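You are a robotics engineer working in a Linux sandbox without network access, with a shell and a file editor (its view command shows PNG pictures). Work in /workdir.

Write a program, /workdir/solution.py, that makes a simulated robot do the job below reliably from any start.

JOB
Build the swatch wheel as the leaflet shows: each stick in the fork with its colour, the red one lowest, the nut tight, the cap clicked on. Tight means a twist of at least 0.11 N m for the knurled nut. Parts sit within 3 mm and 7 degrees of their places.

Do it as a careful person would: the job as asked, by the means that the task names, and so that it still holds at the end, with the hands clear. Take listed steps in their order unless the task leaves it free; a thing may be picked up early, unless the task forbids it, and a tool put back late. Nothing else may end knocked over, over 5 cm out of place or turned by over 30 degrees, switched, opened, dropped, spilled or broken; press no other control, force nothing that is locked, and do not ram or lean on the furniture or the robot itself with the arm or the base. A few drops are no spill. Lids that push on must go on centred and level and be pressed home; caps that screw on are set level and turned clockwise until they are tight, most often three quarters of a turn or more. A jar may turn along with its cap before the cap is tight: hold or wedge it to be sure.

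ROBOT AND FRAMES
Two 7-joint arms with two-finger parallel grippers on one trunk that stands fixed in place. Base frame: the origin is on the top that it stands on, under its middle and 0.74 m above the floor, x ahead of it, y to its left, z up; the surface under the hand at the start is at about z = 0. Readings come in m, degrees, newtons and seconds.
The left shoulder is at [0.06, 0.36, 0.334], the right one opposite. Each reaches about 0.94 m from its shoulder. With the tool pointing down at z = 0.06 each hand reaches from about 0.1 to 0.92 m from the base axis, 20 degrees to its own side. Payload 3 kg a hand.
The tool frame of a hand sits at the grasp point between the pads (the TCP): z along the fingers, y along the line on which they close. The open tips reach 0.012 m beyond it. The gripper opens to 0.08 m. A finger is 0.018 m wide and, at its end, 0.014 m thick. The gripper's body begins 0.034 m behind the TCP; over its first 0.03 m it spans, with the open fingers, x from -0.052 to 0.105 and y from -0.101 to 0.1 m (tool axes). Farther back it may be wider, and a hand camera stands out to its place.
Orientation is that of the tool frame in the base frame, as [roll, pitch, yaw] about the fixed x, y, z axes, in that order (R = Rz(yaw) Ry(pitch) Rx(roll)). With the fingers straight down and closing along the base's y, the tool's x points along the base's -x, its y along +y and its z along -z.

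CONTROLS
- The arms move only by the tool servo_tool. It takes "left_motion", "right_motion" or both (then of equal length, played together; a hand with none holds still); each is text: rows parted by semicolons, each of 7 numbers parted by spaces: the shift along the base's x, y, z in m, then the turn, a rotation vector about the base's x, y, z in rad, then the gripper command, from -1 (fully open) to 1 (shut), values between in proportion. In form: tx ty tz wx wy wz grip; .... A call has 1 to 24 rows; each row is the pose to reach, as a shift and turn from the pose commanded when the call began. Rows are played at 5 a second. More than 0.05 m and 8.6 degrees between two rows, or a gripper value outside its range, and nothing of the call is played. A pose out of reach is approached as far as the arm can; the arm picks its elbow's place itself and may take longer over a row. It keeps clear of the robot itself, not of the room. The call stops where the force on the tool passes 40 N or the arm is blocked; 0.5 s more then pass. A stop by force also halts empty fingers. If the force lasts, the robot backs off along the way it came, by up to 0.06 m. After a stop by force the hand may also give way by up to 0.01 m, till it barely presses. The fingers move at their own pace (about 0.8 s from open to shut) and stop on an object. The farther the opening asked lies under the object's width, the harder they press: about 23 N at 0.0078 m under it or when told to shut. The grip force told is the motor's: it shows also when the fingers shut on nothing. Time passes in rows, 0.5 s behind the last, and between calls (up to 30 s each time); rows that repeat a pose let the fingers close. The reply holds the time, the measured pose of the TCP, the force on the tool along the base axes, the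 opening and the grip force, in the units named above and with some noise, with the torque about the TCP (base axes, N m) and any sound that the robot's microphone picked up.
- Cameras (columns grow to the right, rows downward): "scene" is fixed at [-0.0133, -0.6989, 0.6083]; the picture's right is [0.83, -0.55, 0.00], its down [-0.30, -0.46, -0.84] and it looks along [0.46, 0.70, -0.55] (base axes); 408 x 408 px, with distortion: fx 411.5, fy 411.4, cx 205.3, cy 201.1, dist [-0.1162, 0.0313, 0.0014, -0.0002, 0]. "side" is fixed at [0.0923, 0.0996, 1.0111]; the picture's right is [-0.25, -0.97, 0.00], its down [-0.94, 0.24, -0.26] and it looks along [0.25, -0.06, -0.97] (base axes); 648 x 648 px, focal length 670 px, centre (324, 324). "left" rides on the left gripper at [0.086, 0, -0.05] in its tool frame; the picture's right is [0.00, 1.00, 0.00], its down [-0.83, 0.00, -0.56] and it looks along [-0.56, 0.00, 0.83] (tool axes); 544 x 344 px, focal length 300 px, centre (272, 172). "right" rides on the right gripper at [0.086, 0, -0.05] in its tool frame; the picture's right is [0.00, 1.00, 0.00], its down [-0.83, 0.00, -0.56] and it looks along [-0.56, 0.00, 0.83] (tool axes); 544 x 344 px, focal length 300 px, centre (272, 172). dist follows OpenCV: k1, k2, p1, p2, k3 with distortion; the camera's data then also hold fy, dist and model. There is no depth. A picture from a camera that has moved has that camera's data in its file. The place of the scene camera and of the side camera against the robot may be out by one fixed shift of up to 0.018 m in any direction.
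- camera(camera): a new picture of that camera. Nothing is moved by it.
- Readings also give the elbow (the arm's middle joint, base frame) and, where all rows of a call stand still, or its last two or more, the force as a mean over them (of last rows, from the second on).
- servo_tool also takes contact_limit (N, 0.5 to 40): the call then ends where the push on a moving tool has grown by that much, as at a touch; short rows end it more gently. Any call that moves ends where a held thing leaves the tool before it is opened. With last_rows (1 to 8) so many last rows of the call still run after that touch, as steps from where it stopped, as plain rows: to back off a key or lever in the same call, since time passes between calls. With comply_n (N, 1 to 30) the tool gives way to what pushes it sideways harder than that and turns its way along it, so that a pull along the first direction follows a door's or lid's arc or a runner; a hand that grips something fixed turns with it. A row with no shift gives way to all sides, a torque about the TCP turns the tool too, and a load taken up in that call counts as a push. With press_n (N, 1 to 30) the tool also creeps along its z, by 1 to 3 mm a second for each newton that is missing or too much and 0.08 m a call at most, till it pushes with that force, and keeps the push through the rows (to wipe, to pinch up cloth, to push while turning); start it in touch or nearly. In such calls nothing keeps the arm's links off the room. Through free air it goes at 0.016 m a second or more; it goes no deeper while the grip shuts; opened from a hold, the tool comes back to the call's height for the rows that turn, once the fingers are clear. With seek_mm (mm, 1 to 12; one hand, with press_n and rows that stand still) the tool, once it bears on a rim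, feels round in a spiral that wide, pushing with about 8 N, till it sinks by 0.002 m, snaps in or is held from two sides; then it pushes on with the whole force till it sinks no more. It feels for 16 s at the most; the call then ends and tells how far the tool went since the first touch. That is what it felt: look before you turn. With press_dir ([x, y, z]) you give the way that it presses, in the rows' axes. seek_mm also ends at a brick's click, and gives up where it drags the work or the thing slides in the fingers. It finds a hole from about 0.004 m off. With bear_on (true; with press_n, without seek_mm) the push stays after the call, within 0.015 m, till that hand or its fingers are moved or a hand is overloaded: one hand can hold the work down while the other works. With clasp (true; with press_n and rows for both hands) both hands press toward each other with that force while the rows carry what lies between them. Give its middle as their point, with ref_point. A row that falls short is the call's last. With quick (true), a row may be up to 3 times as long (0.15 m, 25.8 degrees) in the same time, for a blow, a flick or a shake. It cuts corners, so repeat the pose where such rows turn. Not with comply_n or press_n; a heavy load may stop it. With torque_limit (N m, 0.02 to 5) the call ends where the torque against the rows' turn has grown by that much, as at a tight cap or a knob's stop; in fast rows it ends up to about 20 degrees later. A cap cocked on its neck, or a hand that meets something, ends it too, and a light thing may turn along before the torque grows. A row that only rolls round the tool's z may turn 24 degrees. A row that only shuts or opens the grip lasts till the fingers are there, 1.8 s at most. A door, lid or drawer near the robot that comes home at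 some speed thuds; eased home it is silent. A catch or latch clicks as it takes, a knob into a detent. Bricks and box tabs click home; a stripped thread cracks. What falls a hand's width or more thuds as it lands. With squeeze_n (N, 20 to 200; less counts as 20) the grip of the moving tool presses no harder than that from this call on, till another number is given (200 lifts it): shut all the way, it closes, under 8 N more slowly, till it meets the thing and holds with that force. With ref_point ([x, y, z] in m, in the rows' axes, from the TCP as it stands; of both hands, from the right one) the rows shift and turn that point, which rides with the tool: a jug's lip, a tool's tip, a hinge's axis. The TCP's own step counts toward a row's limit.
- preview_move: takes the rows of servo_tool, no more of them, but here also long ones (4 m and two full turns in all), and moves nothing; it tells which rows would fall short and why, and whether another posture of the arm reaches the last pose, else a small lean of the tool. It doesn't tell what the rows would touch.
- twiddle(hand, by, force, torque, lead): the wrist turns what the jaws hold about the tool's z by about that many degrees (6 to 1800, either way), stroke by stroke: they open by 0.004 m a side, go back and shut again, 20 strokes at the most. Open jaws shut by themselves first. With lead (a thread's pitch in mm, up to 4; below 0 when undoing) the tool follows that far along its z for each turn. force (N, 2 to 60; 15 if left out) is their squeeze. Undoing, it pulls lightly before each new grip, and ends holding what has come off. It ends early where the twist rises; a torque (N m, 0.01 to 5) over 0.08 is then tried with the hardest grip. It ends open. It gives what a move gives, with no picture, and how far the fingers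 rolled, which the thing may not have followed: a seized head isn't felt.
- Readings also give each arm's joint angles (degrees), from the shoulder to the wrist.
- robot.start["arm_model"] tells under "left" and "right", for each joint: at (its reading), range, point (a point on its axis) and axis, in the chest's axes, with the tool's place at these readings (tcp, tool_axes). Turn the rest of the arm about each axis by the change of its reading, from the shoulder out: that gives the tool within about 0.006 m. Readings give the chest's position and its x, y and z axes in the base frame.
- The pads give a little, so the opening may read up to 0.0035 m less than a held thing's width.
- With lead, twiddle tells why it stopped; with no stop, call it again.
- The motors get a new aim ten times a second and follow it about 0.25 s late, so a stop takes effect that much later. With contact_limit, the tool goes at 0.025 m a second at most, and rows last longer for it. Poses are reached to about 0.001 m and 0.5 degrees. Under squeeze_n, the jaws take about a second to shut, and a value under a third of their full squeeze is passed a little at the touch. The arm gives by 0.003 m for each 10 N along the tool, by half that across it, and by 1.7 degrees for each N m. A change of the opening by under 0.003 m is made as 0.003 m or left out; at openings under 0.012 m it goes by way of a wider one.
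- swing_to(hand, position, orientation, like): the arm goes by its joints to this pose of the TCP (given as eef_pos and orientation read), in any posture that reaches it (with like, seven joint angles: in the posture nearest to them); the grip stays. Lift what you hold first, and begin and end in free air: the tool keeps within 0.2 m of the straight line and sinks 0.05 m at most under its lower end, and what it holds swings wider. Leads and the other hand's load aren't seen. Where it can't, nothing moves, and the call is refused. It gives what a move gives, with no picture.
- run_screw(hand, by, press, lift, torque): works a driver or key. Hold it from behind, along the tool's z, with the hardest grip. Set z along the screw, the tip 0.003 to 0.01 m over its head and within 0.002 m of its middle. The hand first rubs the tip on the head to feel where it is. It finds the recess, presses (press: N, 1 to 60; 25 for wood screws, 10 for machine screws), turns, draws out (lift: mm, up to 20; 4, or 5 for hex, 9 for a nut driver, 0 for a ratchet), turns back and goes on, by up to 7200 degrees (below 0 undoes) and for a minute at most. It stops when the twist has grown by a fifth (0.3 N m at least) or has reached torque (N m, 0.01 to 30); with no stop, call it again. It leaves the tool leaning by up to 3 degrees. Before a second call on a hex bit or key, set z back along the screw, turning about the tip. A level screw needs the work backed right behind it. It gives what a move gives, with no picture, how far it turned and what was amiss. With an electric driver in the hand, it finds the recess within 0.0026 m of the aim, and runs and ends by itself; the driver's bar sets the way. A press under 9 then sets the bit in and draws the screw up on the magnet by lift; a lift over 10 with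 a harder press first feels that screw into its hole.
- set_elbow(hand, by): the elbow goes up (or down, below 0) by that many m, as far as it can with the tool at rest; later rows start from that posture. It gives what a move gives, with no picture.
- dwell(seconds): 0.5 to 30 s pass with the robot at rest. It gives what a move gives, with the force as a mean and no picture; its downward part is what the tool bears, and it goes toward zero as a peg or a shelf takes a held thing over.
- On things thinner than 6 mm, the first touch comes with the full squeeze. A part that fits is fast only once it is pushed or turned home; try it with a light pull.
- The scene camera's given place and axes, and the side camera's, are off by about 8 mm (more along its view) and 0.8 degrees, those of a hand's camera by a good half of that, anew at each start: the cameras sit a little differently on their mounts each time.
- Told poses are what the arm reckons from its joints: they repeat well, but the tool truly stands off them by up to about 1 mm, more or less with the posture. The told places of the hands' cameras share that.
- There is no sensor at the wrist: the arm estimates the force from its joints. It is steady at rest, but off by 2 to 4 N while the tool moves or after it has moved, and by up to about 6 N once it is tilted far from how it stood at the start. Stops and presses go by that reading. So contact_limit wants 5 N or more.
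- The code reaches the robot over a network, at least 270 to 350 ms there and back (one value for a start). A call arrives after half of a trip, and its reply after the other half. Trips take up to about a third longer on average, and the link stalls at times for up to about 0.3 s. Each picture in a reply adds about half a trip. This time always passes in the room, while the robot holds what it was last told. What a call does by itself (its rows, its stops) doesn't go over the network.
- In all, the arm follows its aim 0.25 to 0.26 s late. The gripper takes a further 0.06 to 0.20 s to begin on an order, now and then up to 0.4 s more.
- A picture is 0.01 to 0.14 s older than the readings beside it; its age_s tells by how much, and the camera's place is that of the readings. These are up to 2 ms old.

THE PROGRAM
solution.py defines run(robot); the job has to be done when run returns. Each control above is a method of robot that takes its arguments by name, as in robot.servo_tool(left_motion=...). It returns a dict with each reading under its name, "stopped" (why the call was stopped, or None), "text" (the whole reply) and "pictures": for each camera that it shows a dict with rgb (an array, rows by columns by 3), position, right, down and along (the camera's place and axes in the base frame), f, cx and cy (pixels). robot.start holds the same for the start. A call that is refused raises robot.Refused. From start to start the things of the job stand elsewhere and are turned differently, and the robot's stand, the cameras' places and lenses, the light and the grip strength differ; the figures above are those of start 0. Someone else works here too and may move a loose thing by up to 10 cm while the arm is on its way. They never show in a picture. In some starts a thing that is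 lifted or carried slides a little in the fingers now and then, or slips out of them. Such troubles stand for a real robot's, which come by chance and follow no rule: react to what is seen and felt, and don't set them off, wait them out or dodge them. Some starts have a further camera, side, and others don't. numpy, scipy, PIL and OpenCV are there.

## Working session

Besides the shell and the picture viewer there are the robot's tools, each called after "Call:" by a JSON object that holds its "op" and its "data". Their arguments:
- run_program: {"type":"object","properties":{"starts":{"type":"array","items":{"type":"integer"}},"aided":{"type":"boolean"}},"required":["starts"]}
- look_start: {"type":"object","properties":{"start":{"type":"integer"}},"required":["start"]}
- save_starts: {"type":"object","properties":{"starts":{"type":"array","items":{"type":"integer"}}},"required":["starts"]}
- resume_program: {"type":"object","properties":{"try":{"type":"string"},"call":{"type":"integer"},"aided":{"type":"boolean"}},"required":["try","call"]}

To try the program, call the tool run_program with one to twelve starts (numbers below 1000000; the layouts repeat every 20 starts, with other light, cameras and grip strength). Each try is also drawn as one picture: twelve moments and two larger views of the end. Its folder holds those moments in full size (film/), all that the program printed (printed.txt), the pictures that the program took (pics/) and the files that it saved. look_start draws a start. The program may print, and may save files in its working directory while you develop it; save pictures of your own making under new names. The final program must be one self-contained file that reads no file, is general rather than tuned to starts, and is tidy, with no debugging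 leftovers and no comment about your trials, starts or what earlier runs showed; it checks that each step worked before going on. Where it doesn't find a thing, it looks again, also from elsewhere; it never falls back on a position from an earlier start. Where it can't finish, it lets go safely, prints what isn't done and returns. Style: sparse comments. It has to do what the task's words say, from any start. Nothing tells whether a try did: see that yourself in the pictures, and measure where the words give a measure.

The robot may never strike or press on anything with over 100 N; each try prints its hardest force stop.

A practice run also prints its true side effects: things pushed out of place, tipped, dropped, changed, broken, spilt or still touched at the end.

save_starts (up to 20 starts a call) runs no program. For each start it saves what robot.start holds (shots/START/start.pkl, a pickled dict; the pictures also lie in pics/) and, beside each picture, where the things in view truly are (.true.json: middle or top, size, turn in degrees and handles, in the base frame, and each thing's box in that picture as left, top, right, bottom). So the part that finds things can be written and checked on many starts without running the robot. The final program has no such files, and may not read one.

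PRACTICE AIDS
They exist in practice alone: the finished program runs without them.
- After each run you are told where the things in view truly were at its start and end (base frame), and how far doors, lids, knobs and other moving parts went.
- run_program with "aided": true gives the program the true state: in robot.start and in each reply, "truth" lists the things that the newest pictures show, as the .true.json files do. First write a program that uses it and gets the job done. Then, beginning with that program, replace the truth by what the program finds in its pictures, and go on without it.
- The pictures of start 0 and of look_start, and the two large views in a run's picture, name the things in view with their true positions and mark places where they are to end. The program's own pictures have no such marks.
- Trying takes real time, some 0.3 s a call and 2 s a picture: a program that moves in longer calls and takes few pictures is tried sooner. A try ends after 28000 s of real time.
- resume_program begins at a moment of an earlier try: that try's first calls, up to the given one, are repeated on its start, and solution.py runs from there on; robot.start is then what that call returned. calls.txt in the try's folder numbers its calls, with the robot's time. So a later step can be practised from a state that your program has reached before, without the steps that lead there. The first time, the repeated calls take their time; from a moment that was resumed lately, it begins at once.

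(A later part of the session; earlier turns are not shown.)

```bash
cd /workdir; cat src/3_things.py
```

```text
def fork_yaw(k):
    return -k * FORK_STEP


def seat(k):
    """The place of stick k in the base's frame, whose x points at the red fork."""
    return placed((0, 0, FIRST_LEVEL + k * STICK_T), fork_yaw(k))


DOTS = np.array([apply(turn('z', fork_yaw(k)), (DOT_CIRCLE, 0, PLATE_TOP)) for k in range(13)])


def behind_stick(points, eye, stick, half_width=0.009):
    P, e = apply(inv(stick), points), apply(inv(stick), eye)
    hit = P + (e - P) * (P[:, 2] / (P[:, 2] - e[2]))[:, None]
    return (P[:, 2] < 0) & (abs(hit[:, 1]) < half_width) & (hit[:, 0] > -0.01) & (hit[:, 0] < TIP_END)


def behind_forks(points, eye):
    heights = np.arange(0.0, 0.05, 0.002)
    P = points[:, None] + (eye - points)[:, None] * (heights[:, None] / (eye - points)[:, None, 2:])
    steps = -np.degrees(np.arctan2(P[..., 1], P[..., 0])) / FORK_STEP
    radius = length(P[..., :2])
    return ((abs(radius - FORK_R) < 0.0042) & (abs(steps - steps.round()) < 0.35) &
            (P[..., 2] < FIRST_LEVEL + 0.0105 + steps.round() % 13 * STICK_T)).any(1)


def base_outline(eye, sticks=()):
    """In the base's frame, less what the forks and these sticks hide."""
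    rows = np.vstack([rim(PLATE_R, 0.0006, 0.01, eye, -1, 160)] +
                     [circle(DOT_R, PLATE_TOP, 1, 28, dot[:2]) for dot in DOTS])
    hidden = behind_forks(rows[:, :3], eye)
    for stick in sticks:
        hidden |= behind_stick(rows[:, :3], eye, stick)
    return rows[~hidden]


def fit_base(view, guess, sticks=(), loose=False):
    """The base's pose from its rim and dots. With loose, the camera's place is in doubt too."""
    spread = (0.01, 0.01, 0.01, 0.7, 0.7, 4) if loose else (0.005, 0.005, 0.001, 0.03, 0.03, 3)
    return fit_outline([view], partial(base_outline, sticks=sticks), guess, spread, (8, 5, 3, 2, 1.5))


def find_base_near(view, guess, sticks=(), loose=False):
    poses = [shift(*step) @ guess for step in grid(*[np.arange(-8, 9) * 0.003] * 2, [0])]
    scores = outline_scores(view, base_outline(view.eye_in(guess), sticks), poses, 2.0)
    return fit_base(view, poses[scores.argmax()], sticks, loose)


def disc_mean(image, outer, inner=0.0, weights=None):
    n = int(np.ceil(outer))
    r = np.hypot(*np.mgrid[-n:n + 1, -n:n + 1])
    kernel = ((r <= outer) & (r >= inner)).astype(np.float32)
    kernel /= kernel.sum()
    if weights is None:
        return cv2.filter2D(image, -1, kernel)
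    return cv2.filter2D(image * weights, -1, kernel) / np.maximum(cv2.filter2D(weights, -1, kernel), 0.02)


def peaks_of(score, floor, radius, most):
    score, found = score.copy(), []
    while len(found) < most and score.max() > floor:
        i, j = np.unravel_index(score.argmax(), score.shape)
        found.append((i, j))
        cv2.circle(score, (int(j), int(i)), int(radius), float(floor) - 1, -1)
    return found


def find_base(view):
    """The base anywhere in the picture: a dark plate with the ring of coloured dots."""
    cell = 0.003
    points, rgb, seen = view.plan(PLATE_TOP, cell)
    light, seen = np.log(rgb.mean(-1) + 10), seen.astype(np.float32)
    score = (disc_mean(light, 0.11 / cell, 0.094 / cell, seen) - disc_mean(light, 0.086 / cell, 0, seen))
    score *= disc_mean(seen, 0.088 / cell) > 0.6
    wanted = np.log(np.array(list(COLOURS.values())) + 0.05)
    wanted -= wanted.mean(0)
    spots, yaws = DOTS * [1.03, 1.03, 1], range(0, 360, 3)
    rings = np.array([apply(turn('z', yaw), spots) for yaw in yaws])
    best = 0.5, None
    for i, j in peaks_of(score, 0.15, 0.08 / cell, 3):
        middle = points[i, j] * [1, 1, 0]
        centres = middle + grid(*[np.arange(-0.015, 0.016, 0.003)] * 2, [0])
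        colours, shown = view.colours(centres[:, None, None] + rings, 1.0)
        shown &= [~behind_forks(spots, view.eye_in(placed(middle, yaw))) for yaw in yaws]
        got = np.log(colours + 10)
        got = (got - (got * shown[..., None]).sum(2, keepdims=True) /
               np.maximum(shown.sum(2), 1)[..., None, None]) * shown[..., None]
        match = (got * wanted).sum((2, 3)) / np.sqrt((got ** 2).sum((2, 3)) * (wanted ** 2).sum() + 1e-6)
        c, a = np.unravel_index(match.argmax(), match.shape)
        if match[c, a] > best[0]:
            best = match[c, a], placed(centres[c], yaws[a])
    if best[1] is None:
        return None
    base, share = fit_base(view, best[1], loose=True)
    return base if share > 0.6 else None


def stick_outline(eye):
    """In the stick's frame: the origin is in the hole, x runs toward the coloured tip."""
    half = STICK_T / 2 - 0.0002
    ring = rim(RING_R, -half, half, eye, 1, 44)
    rows = [ring[ring[:, 0] < 0.003], rim(HOLE_R, -half, half, eye, -1, 24, bore=True)]
    for side in (-1, 1):
        z = -half if side * eye[1] > STICK_W / 2 else half
        rows.append(grid(np.arange(0.008, 0.08, 0.004), [side * STICK_W / 2], [z], [-side], [0], [0], [1]))
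    oval = circle(1.0, 0.001, 0, 28)
    oval[:, :2] = oval[:, :2] * [0.019, 0.0072] + [TIP_END - 0.019, 0]
    oval[:, 4] *= 0.0072 / 0.019
    return np.vstack(rows + [oval[oval[:, 0] > 0.088]])


def ring_outline(eye):
    """The ring end of a stick in the hand, whose shadow may make it darker than what lies below."""
    rows = stick_outline(eye)
    return rows[rows[:, 0] < 0.03] * [1, 1, 1, 1, 1, 1, 0]


def tip_colour(view, stick):
    """The tip's colour against the shaft's white, or None where it is out of sight."""
    tip, seen = view.colours(apply(stick, grid(np.arange(0.092, 0.111, 0.002), (-0.002, 0, 0.002), [0.002])))
    shaft, shown = view.colours(apply(stick, grid(np.arange(0.01, 0.08, 0.002), (-0.002, 0, 0.002), [0.001])))
    if seen.mean() < 0.5 or shown.mean() < 0.3:
        return None
    return np.median(tip[seen], 0) / np.percentile(shaft[shown], 65, axis=0)


def colour_gaps(colour):
    step = np.log((colour + 0.15) / (np.array(list(COLOURS.values())) + 0.15))
    return length(step - 0.4 * step.mean(1, keepdims=True))


def find_ridges(view):
    """Long white strips in the picture: a point of each, on the racks' level, and its heading."""
    cell = 0.0015
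    points, rgb, seen = view.plan(RACK_LEVEL, cell)
    white = np.log(rgb.min(-1) + 20).astype(np.float32)
    white = np.where(seen, white, np.median(white[seen]))
    u, v = np.mgrid[-26:27, -26:27] * cell
    score, angle = np.zeros_like(white), np.zeros_like(white)
    for yaw in range(0, 180, 6):
        c, s = np.cos(np.radians(yaw)), np.sin(np.radians(yaw))
        band = np.clip((0.004 - abs(v * c - u * s)) / cell, 0, 1) * (abs(u * c + v * s) < 0.036)
        mean = cv2.filter2D(white, -1, (band / band.sum()).astype(np.float32))
        flanks = [cv2.warpAffine(mean, np.array([[1, 0, d * c], [0, 1, -d * s]]), mean.shape[::-1],
                                 borderMode=cv2.BORDER_REPLICATE) for d in (-0.011 / cell, 0.011 / cell)]
        ridge = mean - np.maximum(*flanks)
        angle[ridge > score] = yaw
        score = np.maximum(score, ridge)
    return [(points[i, j], angle[i, j]) for i, j in peaks_of(score * seen, 0.06, 0.015 / cell, 70)]


def find_sticks(view, levels=(RACK_LEVEL,), known=(), least=0.78):
    """Sticks that seem to lie at one of these levels, but the known ones: (pose, tip colour, share met)."""
    slides = np.array([turn('z', a) @ shift(x) for x in np.arange(-0.08, -0.005, 0.001) for a in (-2, 0, 2)])
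    found = []
    for point, heading in find_ridges(view):
        below, trials = view.at_level(point, -0.01)[None], []
        if any(behind_stick(below, view.eye, T, 0.005)[0] for T in list(known) + [f[0] for f in found if f[2] > 0.78]):
            continue
        for level, yaw in itertools.product(levels, (heading, heading + 180)):
            line = placed(view.at_level(point, level), yaw)
            scores = outline_scores(view, stick_outline(view.eye_in(line)), line @ slides)
            trials.append((scores.max(), line @ slides[scores.argmax()]))
        best, guess = max(trials, key=lambda t: t[0])
        if best > 0.3:
            spread = (0.003, 0.003, 0.0007 if len(levels) == 1 else 0.008, 0.3, 0.5, 3)
            stick, share = fit_outline([view], stick_outline, guess, spread, (3, 3, 2, 1.5))
            colour = tip_colour(view, stick)
            if share > least and colour is not None:
                found.append((stick, colour, share))
    return found


def locate_stick(views, guess):
    """Settles the height and slope of a stick that the first view shows at guess: (pose, share met)."""
    poses, levels = [], np.arange(0.001, 0.085, 0.002)
    for ring_level, tip_level in grid(levels, levels):
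        ring = views[0].at_level(guess[:3, 3], ring_level)
        x, y, z = way = views[0].at_level(apply(guess, (0.1, 0, 0)), tip_level) - ring
        if abs(length(way) - 0.1) < 0.008:
            poses.append(placed(ring, np.degrees(np.arctan2(y, x))) @ spin((0, -np.arcsin(z / length(way)), 0)))
    if not poses:
        return guess, 0.0
    scores = sum(outline_scores(view, stick_outline(view.eye_in(guess)), poses, 1.5) for view in views)
    T, share = fit_outline(views, stick_outline, poses[scores.argmax()], (0.003, 0.003, 0.003, 2, 3, 3), (6, 4, 3, 2, 1.5))
    for level in (TABLE_LEVEL, RACK_LEVEL):
        if abs(apply(T, [(0, 0, 0), (0.08, 0, 0)])[:, 2] - level).max() < 0.0013:
            T = placed((*T[:2, 3], level), yaw_of(T))
    return T, share


def part_outline(kind, eye, bore=True):
    """In the part's frame: the origin is in the middle of its underside, z runs along its bore."""
    rows, (radius, height) = [silhouette(PROFILES[kind], eye)], PROFILES[kind][-1]
    if kind != 'cap' and eye[2] > height + 0.3 * length(eye):
        top = circle(radius - 0.0001, height, count=48)
        rows.append(top[((eye - top[:, :3])[:, :2] * top[:, :2]).sum(1) > 0.002 * radius])
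        if bore:
            rows.append(circle(0.0027, height - (0 if kind == 'nut' else 0.0006), -1, 24))
    return np.vstack(rows)


def middle_of(kind, T):
    return apply(T, (0, 0, HEIGHT[kind] / 2))


def points_of(name):
    """Points round a thing, in its own frame."""
    if name in COLOURS:
        return grid(np.linspace(-RING_R, TIP_END, 12), (-0.006, 0.006), [-STICK_T / 2])
    return np.vstack([circle(radius, z, count=12)[:, :3] for radius, z in PROFILES[name]])


def lying(kind, point, yaw):
    """The pose of a part on its side, with its top toward yaw."""
    return placed((point[0], point[1], RADIUS[kind]), yaw) @ turn('y', 90) @ shift(z=-HEIGHT[kind] / 2)


def is_upright(T):
    return T[2, 2] > 0.8


def at_rest(name, T):
    """How a thing will lie once it is let go at T, just over the top."""
    if name in COLOURS:
        return placed((*T[:2, 3], TABLE_LEVEL), yaw_of(T))
    if is_upright(T):
        return shift(*T[:2, 3])
    return lying(name, middle_of(name, T), np.degrees(np.arctan2(T[1, 2], T[0, 2])))


def find_blobs(view):
    """Small things alone on the top: their places, and the logarithm of their colour against it."""
    cell = 0.0015
    points, rgb, seen = view.plan(0.009, cell)
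    log = np.log(rgb + 5)
    soft = cv2.GaussianBlur(log, (0, 0), 1.2)
    ring = np.array([np.roll(soft, (round(i), round(j)), (0, 1)) for i, j in circle(0.022 / cell, 0, count=12)[:, :2]])
    around = np.median(ring, 0)
    uneven = np.sort(length(ring - around), 0)[7]
    tint = around - np.log(TABLE_TINT)
    step = disc_mean(log, 0.007 / cell) - around
    light = step.mean(-1)
    score = length(step - light[..., None]) + 0.3 * abs(light)
    score *= ((uneven < 0.3) & (tint.std(-1) < 0.075) & (tint.mean(-1) > np.median(log[seen]) - 0.75) &
              (disc_mean(seen.astype(np.float32), 0.013 / cell) > 0.99))
    return [(points[i, j], step[i, j]) for i, j in peaks_of(score, 0.08, 0.02 / cell, 25)]


def kinds_by_colour(step):
    red, yellow, light = step[0] - step[1], step[1] - step[2], step.mean()
    if red < -0.1:
        return ['cap'] if yellow > 0.1 and light < -0.1 else []
    if red > 0.3 and abs(yellow) < 0.17:
        return ['washer']
    if red > 0.2 and yellow > 0.3:
        return ['nut']
    if 0.04 < red < 0.3 and 0.02 < yellow < 0.6:
        return ['collar', 'nut'] if light > 0 else ['collar'] if yellow < 0.25 else []
    return []


def stances_of(kind, point):
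    """How a part may rest at this point of the top."""
    return [shift(point[0], point[1])] + [lying(kind, point, yaw) for yaw in range(0, 360, 10 if kind == 'cap' else 20)]


def locate_part(view, kind, stances, reach=0.006):
    """Fits a part near the best of these poses on the top: (quality, pose), the best first."""
    pixel = length(view.eye - stances[0][:3, 3]) / view.focal[0]
    offsets = grid(*[np.arange(-reach, reach + 0.001, 0.0012)] * 2, [0])
    trials, fits = [], []
    for stance in stances:
        poses = np.repeat(stance[None], len(offsets), 0)
        poses[:, :3, 3] += offsets
        scores = outline_scores(view, part_outline(kind, view.eye_in(stance)), poses, max(0.8, 0.0005 / pixel))
        trials.append((scores.max() + upright_bonus(kind, stance), poses[scores.argmax()]))
    for _, guess in sorted(trials, key=lambda t: -t[0]):
        if len(fits) < 3 and all(guess[:3, 2] @ T[:3, 2] < 0.8 for _, T in fits):
            spread = (0.002, 0.002, 0.0003, 0.1, 0.1, 0.1) if is_upright(guess) else (0.0003, 0.002, 0.002, 8, 0.2, 0.1)
            reaches = np.maximum(np.array([0.0015, 0.001, 0.0007, 0]) / pixel, 1.5)
            T, share = fit_outline([view], partial(part_outline, kind), guess, spread, reaches)
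            fits.append(((share + outline_scores(view, part_outline(kind, view.eye_in(T)), [T])[0]) / 2, T))
    return sorted(fits, key=lambda f: -f[0] - upright_bonus(kind, f[1]))


def upright_bonus(kind, T):
    return 0.1 * (kind != 'cap' and is_upright(T))


def find_parts(view, is_free):
    """Small parts in the picture, where is_free(point) holds: (quality, pose, kind)."""
    found = []
    for point, step in find_blobs(view):
        fits = [locate_part(view, kind, stances_of(kind, point))[0] + (kind,)
                for kind in kinds_by_colour(step) if is_free(point)]
        found += sorted(fits, key=lambda f: f[0] + upright_bonus(f[2], f[1]))[-1:]
    return found


def part_on_pin(view, kind, base):
    """How high a part sits on the pin, and the share of its outline that was met."""
    outline_from = partial(part_outline, kind, bore=False)
    poses = [base @ shift(z=z) for z in np.arange(HOME_LEVEL[kind] - 0.002, PIN_TOP + 0.002, 0.0005)]
    scores = [outline_scores(view, outline_from(view.eye_in(T)), [T])[0] for T in poses]
    T, share = fit_outline([view], outline_from, poses[np.argmax(scores)], (0.0003, 0.0003, 0.002, 0.1, 0.1, 0.1))
    return (inv(base) @ T)[2, 3], share


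def find_leaflet(views, base):
    """The middle of the leaflet's lower edge, with x pointing to its back."""
    across, back = np.arange(-0.55, 0.55, 0.004), np.arange(0.08, 0.4, 0.002)
    best = 0.12, None
    for yaw in range(-36, 37, 2):
        frame = placed(base[:3, 3], yaw)
        points = apply(frame, grid(back, across, [0.0])).reshape(len(back), len(across), 3)
        total, count = 0, 1e-3
        for view in views:
            rgb, seen = view.colours(points, 0.8)
            log = np.log(rgb + 10)
            paper = np.clip((log[..., 0] - log[..., 2] + 0.17) / 0.15, -1, 1)
            paper[log[..., 0] - log[..., 2] > 0.25] = -0.5
            total, count = total + paper * seen, count + seen
        paper = (total / count).astype(np.float32)
        band = cv2.blur(paper, (1, 5))
        edge = np.minimum(np.roll(band, -3, 0), -np.roll(band, 3, 0))
        score = cv2.blur(edge, (int(LEAFLET_W / 0.004), 1), borderType=cv2.BORDER_CONSTANT)[5:-5]
        i, j = np.unravel_index(score.argmax(), score.shape)
        if score[i, j] > best[0]:
            best = score[i, j], frame @ shift(back[i + 5], across[j], -base[2, 3])
    return best[1]
```

```bash
cd /workdir; cat src/4_arm.py
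```

```text
FINGER_POINTS = 22
PALM = np.vstack([grid((-0.018, 0, 0.018), np.linspace(-0.1, 0.1, 15), [-0.035]),
                  grid((-0.03, 0.03), np.linspace(-0.1, 0.1, 9), (-0.06, -0.08, -0.1)),
                  grid([-0.052], (-0.02, 0, 0.02), (-0.043, -0.063, -0.083)),
                  grid([0.09], (-0.02, 0, 0.02), [-0.046]), grid([0.105], (-0.02, 0, 0.02), [-0.068]),
                  grid((0.05, 0.072), (-0.02, 0.02), [-0.06])])


def fingertips(opening):
    across = opening / 2 + np.array([0, 0.007, 0.014])
    return grid((-0.009, 0, 0.009), np.r_[across, -across], [FINGER_TIP])


def hand_body(T, opening, load=None):
    """Spheres (centre, radius) that outline the hand; the first FINGER_POINTS are its fingers."""
    knuckles = grid((-0.011, 0.011), (-opening / 2 - 0.024, opening / 2 + 0.024), [-0.015])
    points = np.vstack([fingertips(opening), knuckles, PALM] + ([] if load is None else [load]))
    return np.vstack([np.c_[apply(T, points), np.zeros(len(points))],
                      np.c_[apply(T, grid([0], [0], (-0.13, -0.2, -0.25))), np.full(3, 0.052)]])


def above(T, rise=0.1):
    """A tool pose drawn back from T, upward and the way that the hand leans."""
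    return shift(*(-0.9 * rise * T[:2, 2]), rise) @ T


def lowest(T, points):
    return apply(T, points)[:, 2].min()


def box_gap(P, poses, low, high):
    """How far each point is from the nearest of some like boxes that stand at these poses."""
    T = inv(np.array(list(poses) + [shift(z=-9)]))
    local = P @ T[:, :3, :3].transpose(0, 2, 1) + T[:, None, :3, 3]
    return np.maximum(low - local, local - high).max(2).min(0)


class Arm:
    """One arm: its readings, its kinematics, its moves and its camera."""

    def __init__(self, robot, side):
        self.robot, self.side = robot, side
        self.outward = 1 if side == 'left' else -1
        model, chest = robot.start['arm_model'][side], np.array(robot.start['chest position'])
        self.zero, self.limits = np.array(model['at'], float), np.array(model['range'], float)
        self.pivots, self.axes = model['point'] + chest, np.array(model['axis'], float)
        self.axes /= length(self.axes)[:, None]
        self.rest = shift(*(model['tcp'] + chest))
        self.rest[:3, :3] = Rotation.from_matrix(np.transpose(model['tool_axes'])).as_matrix()
        self.shoulder, self.snaps = self.pivots[0], 0
        self.read(robot.start)
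        self.aim, self.opening = self.pose.copy(), 0.08
        picture = robot.start['pictures'][side]
        camera = shift(*picture['position'])
        camera[:3, :3] = Rotation.from_matrix(np.c_[picture['right'], picture['down'], picture['along']]).as_matrix()
        self.mount = inv(self.pose) @ camera
        self.gains, self.finger_margin = np.ones(3, np.float32), 60
        self.holds, self.held, self.grasp = None, None, None
        self.home = placed((0.28, 0.42 * self.outward, 0.7), -45 * self.outward) @ pointing_down()
        self.home_joints = self.postures(self.home)[0][0]
        self.home_body = self.body(self.home_joints, 0.08)

    def read(self, reply):
        key = self.side + '_'
        self.pose = shift(*reply[key + 'eef_pos'])
        self.pose[:3, :3] = Rotation.from_euler('xyz', reply[key + 'orientation'], degrees=True).as_matrix()
        self.joints = np.array(reply[key + 'joint angles'], float)
        self.width, self.twist = reply[key + 'gripper_width'], reply[key + 'ft_torque'][2]
        self.snaps += any(sound in str(reply.get('heard')) for sound in ('snap', 'click'))
        dbg(' ', self.side[0], self.pose[:3, 3] * 1e3, 'w', self.width, 'F', np.array(reply[key + 'contact_force']), 'q', self.joints, reply.get('stopped') or '')
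        return reply

    def forward(self, joints):
        T, pivots, axes = np.eye(4), [], []
        for axis, point, angle in zip(self.axes, self.pivots, np.radians(joints - self.zero)):
            pivots.append(T[:3, :3] @ point + T[:3, 3])
            axes.append(T[:3, :3] @ axis)
            S = spin(axis * angle)
            S[:3, 3] = point - S[:3, :3] @ point
            T = T @ S
        return T @ self.rest, np.array(pivots), np.array(axes)

    def solve(self, T, joints):
        """The easiest posture for T near these joints, and its strain; None if T is out of reach."""
        low, high = self.limits.T
        room = np.array([20, 15, 20, 10, 20, 18, 14])
        ease = np.array([0, 0, 1 / 50, 0, 1 / 80, 0, 0])
        q = np.clip(joints, low + 2, high - 2)
        for _ in range(40):
            now, pivots, axes = self.forward(q)
            miss = np.r_[(T[:3, 3] - now[:3, 3]) * 5000, cv2.Rodrigues(T[:3, :3] @ now[:3, :3].T)[0][:, 0] * 1500]
            J = np.radians(np.c_[np.cross(axes, now[:3, 3] - pivots) * 5000, axes * 1500].T)
            excess = (q - np.clip(q, low + room, high - room)) / room * 2.5
            firm = (excess != 0) / room * 2.5
            step = np.linalg.solve(J.T @ J + np.diag(ease ** 2 + firm ** 2 + 2e-4),
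                                   J.T @ miss - ease ** 2 * q - firm * excess)
            q = q + step / max(1, abs(step).max() / 20)
            if abs(step).max() < 0.05:
                break
        if length(miss) > 5 or (q < low + 2.5).any() or (q > high - 2.5).any():
            return None
        return q, float(((ease * q) ** 2).sum() + (excess ** 2).sum())

    def postures(self, T):
        """Elbow-up postures for T, the easiest first."""
        wrist = apply(T, (0, 0, -0.2)) - self.shoulder
        seed = np.array([np.degrees(np.arctan2(wrist[1], wrist[0])) * self.axes[0, 2], 0, 0, 130, 0, 50, 0])
        now, _, axes = self.forward(seed)
        heading = T[:3, 0] - T[2, 0] * T[:3, 2] / T[2, 2] if abs(T[2, 2]) > 0.3 else T[:3, 0]
        roll = (np.degrees(np.arctan2(heading[1], heading[0])) - yaw_of(now)) * np.sign(axes[6, 2])
        middle = self.limits[6].mean()
        roll = middle + wrap(roll - middle)
        found = []
        for swivel, laps in itertools.product((0, -50, 50), (0, -np.sign(roll - middle))):
            if abs(roll + 360 * laps - middle) < 225 and not (found and found[0][1] < 0.5):
                result = self.solve(T, seed + [-swivel, 0, swivel, 0, 0, 0, roll + 360 * laps])
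                if result and all(abs(result[0] - q).max() > 10 for q, _ in found):
                    found.append(result)
        return sorted(found, key=lambda f: f[1])

    def body(self, joints, opening, load=None):
        """Spheres (centre, radius) that outline the arm from the elbow on, and what it holds."""
        T, pivots, axes = self.forward(joints)
        forearm = np.vstack([np.linspace(pivots[3], pivots[5], 5), pivots[5] - 0.07 * axes[5]])
        return np.vstack([hand_body(T, opening, load), np.c_[forearm, np.full(6, 0.07)]])

    @property
    def load(self):
        return None if self.holds is None else apply(self.held, points_of(self.holds))

    def move(self, T=None, opening=None, step=0.04, rest=1, **options):
        """A straight move. Gives the reason if it was stopped."""
        T = self.aim if T is None else T
        self.opening = self.opening if opening is None else opening
        grip = 1 - self.opening / 0.04
        while True:
            way, roll = T[:3, 3] - self.aim[:3, 3], rotvec(T @ inv(self.aim))
            count = int(max(1, np.ceil(length(way) / step), np.ceil(np.degrees(length(roll)) / 8)))
            parts = [k / count for k in range(1, min(count, 24 - rest) + 1)]
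            rows = [np.r_[way * f, roll * f, grip] for f in parts + parts[-1:] * rest]
            motion = '; '.join(' '.join('%.6f' % v for v in row) for row in rows)
            stopped = self.read(self.robot.servo_tool(**{self.side + '_motion': motion}, **options))['stopped']
            self.aim[:3, :3] = spin(rows[-1][3:6])[:3, :3] @ self.aim[:3, :3]
            self.aim[:3, 3] += rows[-1][:3]
            if stopped or 'press_n' in options or length(self.aim[:3, 3] - self.pose[:3, 3]) > 0.004:
                self.aim = self.pose.copy()
                return stopped or (None if 'press_n' in options else 'fell short')
            if parts[-1] == 1:
                return None

    def go_on(self, T, **options):
        """A straight move that has to arrive."""
        stopped = self.move(T, **options)
        if stopped:
            raise Trouble('the %s hand did not get through: %s' % (self.side, stopped))

    def rise(self):
        if self.aim[2, 3] < 0.1:
            self.move(above(self.aim, 0.12 - self.aim[2, 3]))

    def swings(self, start, end):
        """Cuts a way by the joints into swings in which the tool keeps near a straight line."""
        path = np.array([self.forward(q)[0][:3, 3] for q in np.linspace(start, end, 9)])
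        if length(path - np.linspace(path[0], path[-1], 9)).max() < 0.12 and path[:, 2].min() > path[::8, 2].min() - 0.02:
            return [end]
        return self.swings(start, (start + end) / 2) + self.swings((start + end) / 2, end)

    def swing(self, T, joints):
        angles = Rotation.from_matrix(T[:3, :3]).as_euler('xyz', degrees=True)
        stopped = self.read(self.robot.swing_to(hand=self.side, position=T[:3, 3].tolist(),
                                                orientation=angles.tolist(), like=joints.tolist()))['stopped']
        self.aim = (self.pose if stopped else T).copy()
        if stopped:
            raise Trouble('the %s arm was stopped on its way: %s' % (self.side, stopped))

    def twiddle(self, degrees):
        """Screws on what is between the fingers. Tells whether the twist rose to TIGHT."""
        reply = self.read(self.robot.twiddle(hand=self.side, by=float(degrees), force=12, torque=TIGHT, lead=PITCH * 1e3))
        dbg('twiddle', degrees, reply.get('fingers rolled'), reply.get('strokes'))
        self.aim, self.opening = self.pose.copy(), self.width
        return 'torque asked' in (reply['stopped'] or '')

    def look(self):
        view = View(self.robot.camera(camera=self.side)['pictures'][self.side], self)
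        dbg_view(view)
        return view


class Room:
    """Where things are, and what the arms have to keep clear of."""

    def __init__(self, arms):
        self.arms = arms
        self.base, self.leaflet, self.racks, self.loose, self.stack = None, None, [], {}, 0
        self.parked, self.last, self.random = set(), arms[0], np.random.default_rng(0)

    def other(self, arm):
        return self.arms[arm is self.arms[0]]

    def placed_sticks(self):
        return [self.base @ seat(k) for k in range(self.stack)]

    def loose_sticks(self, but=None):
        return [T for name, T in self.loose.items() if name in COLOURS and name != but]

    def leaflet_gap(self, P):
        if self.leaflet is None:
            return np.maximum(P[:, 2] - LEAFLET_H - 0.02, 0.38 - P[:, 0])
        x, y, z = apply(inv(self.leaflet), P).T
        face = (z * LEAFLET_DEPTH - x * LEAFLET_H) / np.hypot(LEAFLET_H, LEAFLET_DEPTH)
        return np.max([face, abs(y) - LEAFLET_W / 2 - 0.005, z - LEAFLET_H - 0.01], 0)

    def wheel_gap(self, P):
        x, y, z = apply(inv(self.base), P).T
        r = np.hypot(x, y)
        level = FIRST_LEVEL + np.round(-np.degrees(np.arctan2(y, x)) / FORK_STEP) % 13 * STICK_T
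        return np.min([np.maximum(r - PLATE_R, z - PLATE_TOP), np.maximum(abs(r - FORK_R) - 0.004, z - level - 0.009),
                       np.maximum(r - 0.004, z - PIN_TOP), self.sticks_gap(P, self.placed_sticks())], 0)

    @staticmethod
    def sticks_gap(P, sticks):
        return np.min([box_gap(P, sticks, (start, -side, -1), (end, side, top)) for start, end, side, top in (
            (-RING_R, RING_R, RING_R, 0.001), (0, 0.085, STICK_W / 2, 0.001), (0.085, TIP_END, 0.0075, 0.004))], 0)

    def racks_gap(self, P):
        return np.min([box_gap(P, self.racks, (-0.008, -0.028, -1), (0.095, 0.028, -0.011))] +
                      [box_gap(P, self.racks, (x - 0.005, -0.028, -1), (x + 0.005, 0.028, -0.001)) for x in RAILS], 0)

    def things_gap(self, P, but=None):
        """The room round all that lies on the top, but one thing."""
        gaps = [self.racks_gap(P), self.sticks_gap(P, self.loose_sticks(but))]
        for kind, T in self.loose.items():
            if kind in PROFILES and kind != but:
                middle = middle_of(kind, T)
                gaps.append(np.maximum(length(P[:, :2] - middle[:2]) - 0.015, P[:, 2] - middle[2] - 0.011))
        return np.min(gaps if self.base is None else gaps + [self.wheel_gap(P)], 0)

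    def robot_gap(self, arm, spheres, swinging=False):
        """The room round the post in the middle and round the stands of both arms."""
        x, y, z, radius = spheres.T
        gaps = [np.max([x - 0.078, abs(y) - 0.028, abs(z - 0.09) - 0.017], 0) - 0.004,
                np.hypot(x + 0.18 * np.clip(z - 0.11, 0, 1), y) - np.interp(z, (0.08, 0.12), (0.06, 0.045))]
        for other in self.arms:
            stand = np.interp(z, (0.02, 0.045, 0.2, 0.26), (0.09, 0.108, 0.112, 0.13))
            if other is arm:
                stand -= 0.07 * (radius > 0.06) + 0.008 * (radius > 0)
            elif swinging:
                stand += np.interp(z + radius, (0.08, 0.14), (0, 0.055))
            gaps.append(np.maximum(length(spheres[:, :2] - other.shoulder[:2]) - stand, z - 0.42))
        return np.min(gaps, 0)

    def clearance(self, arm, spheres, beside, target=None):
        """The least room left round an arm's body, beyond the margins.

        beside is the other arm's body. With a target the fingers are reaching in; without, the arm swings.
        """
        P, radius = spheres[:, :3], spheres[:, 3]
        reach = [T[:2, 3] for T in self.racks + list(self.loose.values())] + [(0, 0)]
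        walls = np.maximum((0.74, 0.62), np.max(reach, 0) + (0.1, 0.16))
        margin = np.full(len(P), 0.004 if target else 0.008)
        margin[:FINGER_POINTS] *= target is None
        gaps = [P[:, 2] - margin / 2, self.things_gap(P, target) - margin, self.leaflet_gap(P) - 0.01,
                (walls - P[:, :2]).min(1), self.robot_gap(arm, spheres, target is None),
                (length(P[:, None] - beside[:, :3]) - beside[:, 3]).min(1) - 0.04]
        return float((np.min(gaps, 0) - radius).min())

    def reach(self, arm, poses, opening, target=None):
        """The posture for the first of these poses from which all of them are in reach and clear.

        Gives it with its cost, or None.
        """
        best, beside = None, self.other(arm).home_body
        targets, hands = [None] + [target] * len(poses), [hand_body(T, opening) for T in poses]
        if any(self.clearance(arm, hand, beside, s) < 0 for hand, s in list(zip(hands, targets))[::-1]):
            return None
        tight = min((self.robot_gap(arm, hand) - hand[:, 3]).min() for hand in hands)
        extra = 100 * max(0.0, 0.02 - tight) + 5 * max(0.0, length(poses[0][:2, 3] - arm.shoulder[:2]) - 0.55)
        for first, _ in arm.postures(poses[0]):
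            q, cost = first, 0.0
            for T, s in zip(poses, targets):
                result = arm.solve(T, q)
                if not result or self.clearance(arm, arm.body(result[0], opening), beside, s) < 0:
                    break
                q, cost = result[0], max(cost, result[1])
            else:
                if best is None or cost + extra < best[1]:
                    best = first, cost + extra
        return best

    def route(self, arm, end, direct):
        """A clear way to a posture, as a list of postures; failing the direct one, by random ones between."""
        def room(q):
            body = arm.body(q, arm.opening, load)
            return min(self.clearance(arm, body, beside), body[:FINGER_POINTS, 2].min() - floor)

        def is_clear(a, b):
            count = int(abs(b - a).max() / 5) + 4
            postures, least = np.linspace(a, b, count), np.linspace(min(0, room(a)), min(0, room(b)), count) - 0.002
            return all(room(postures[i]) > least[i] for i in self.random.permutation(count))

        start, load, beside = arm.joints, arm.load, self.other(arm).body(self.other(arm).joints, 0.08)
        floor = min(0.085, *(arm.forward(q)[0][2, 3] - 0.035 for q in (start, end)))
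        if direct and is_clear(start, end):
            return [end]
        heads, tails = [], []
        for stray in np.linspace(0.2, 1.2, 500):
            via = start + self.random.random() * (end - start)
            via = via + stray * (self.random.random() * (arm.home_joints - via) + self.random.normal(0, 15, 7))
            if np.min([via - arm.limits[:, 0], arm.limits[:, 1] - via]) > 10 and room(via) > 0.005:
                head, tail = is_clear(start, via), is_clear(via, end)
                if head and tail:
                    return [via, end]
                for a, b in [(via, q) for q in tails[-8:] if head] + [(q, via) for q in heads[-8:] if tail]:
                    if is_clear(a, b):
                        return [a, b, end]
                heads, tails = heads + [via] * head, tails + [via] * tail
        raise Trouble('the %s arm finds no clear way' % arm.side)

    def travel(self, arm, T, joints):
        """Brings the tool through free air to T, in that posture."""
        for attempt in range(8):
            route = self.route(arm, joints, direct=not attempt)
            dbg('route', len(route)) if len(route) > 1 else 0
            try:
                for q in [q for leg in zip([arm.joints] + route, route) for q in arm.swings(*leg)]:
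                    arm.swing(T if q is joints else arm.forward(q)[0], q)
                return
            except arm.robot.Refused as refusal:
                dbg('refused', refusal)
                reason = refusal
        raise Trouble('the %s arm cannot swing there: %s' % (arm.side, reason))

    def park(self, arm):
        if arm not in self.parked:
            arm.rise()
            self.travel(arm, arm.home, arm.home_joints)
            self.parked.add(arm)

    def go(self, arm, T, joints=None):
        """Takes the arm to T, with the other one out of its way."""
        if joints is None:
            found = self.reach(arm, [T], arm.opening)
            if found is None:
                raise Trouble('a place is out of reach of the %s arm' % arm.side)
            joints = found[0]
        self.park(self.other(arm))
        self.parked.discard(arm)
        self.last = arm
        arm.rise()
        self.travel(arm, T, joints)
```

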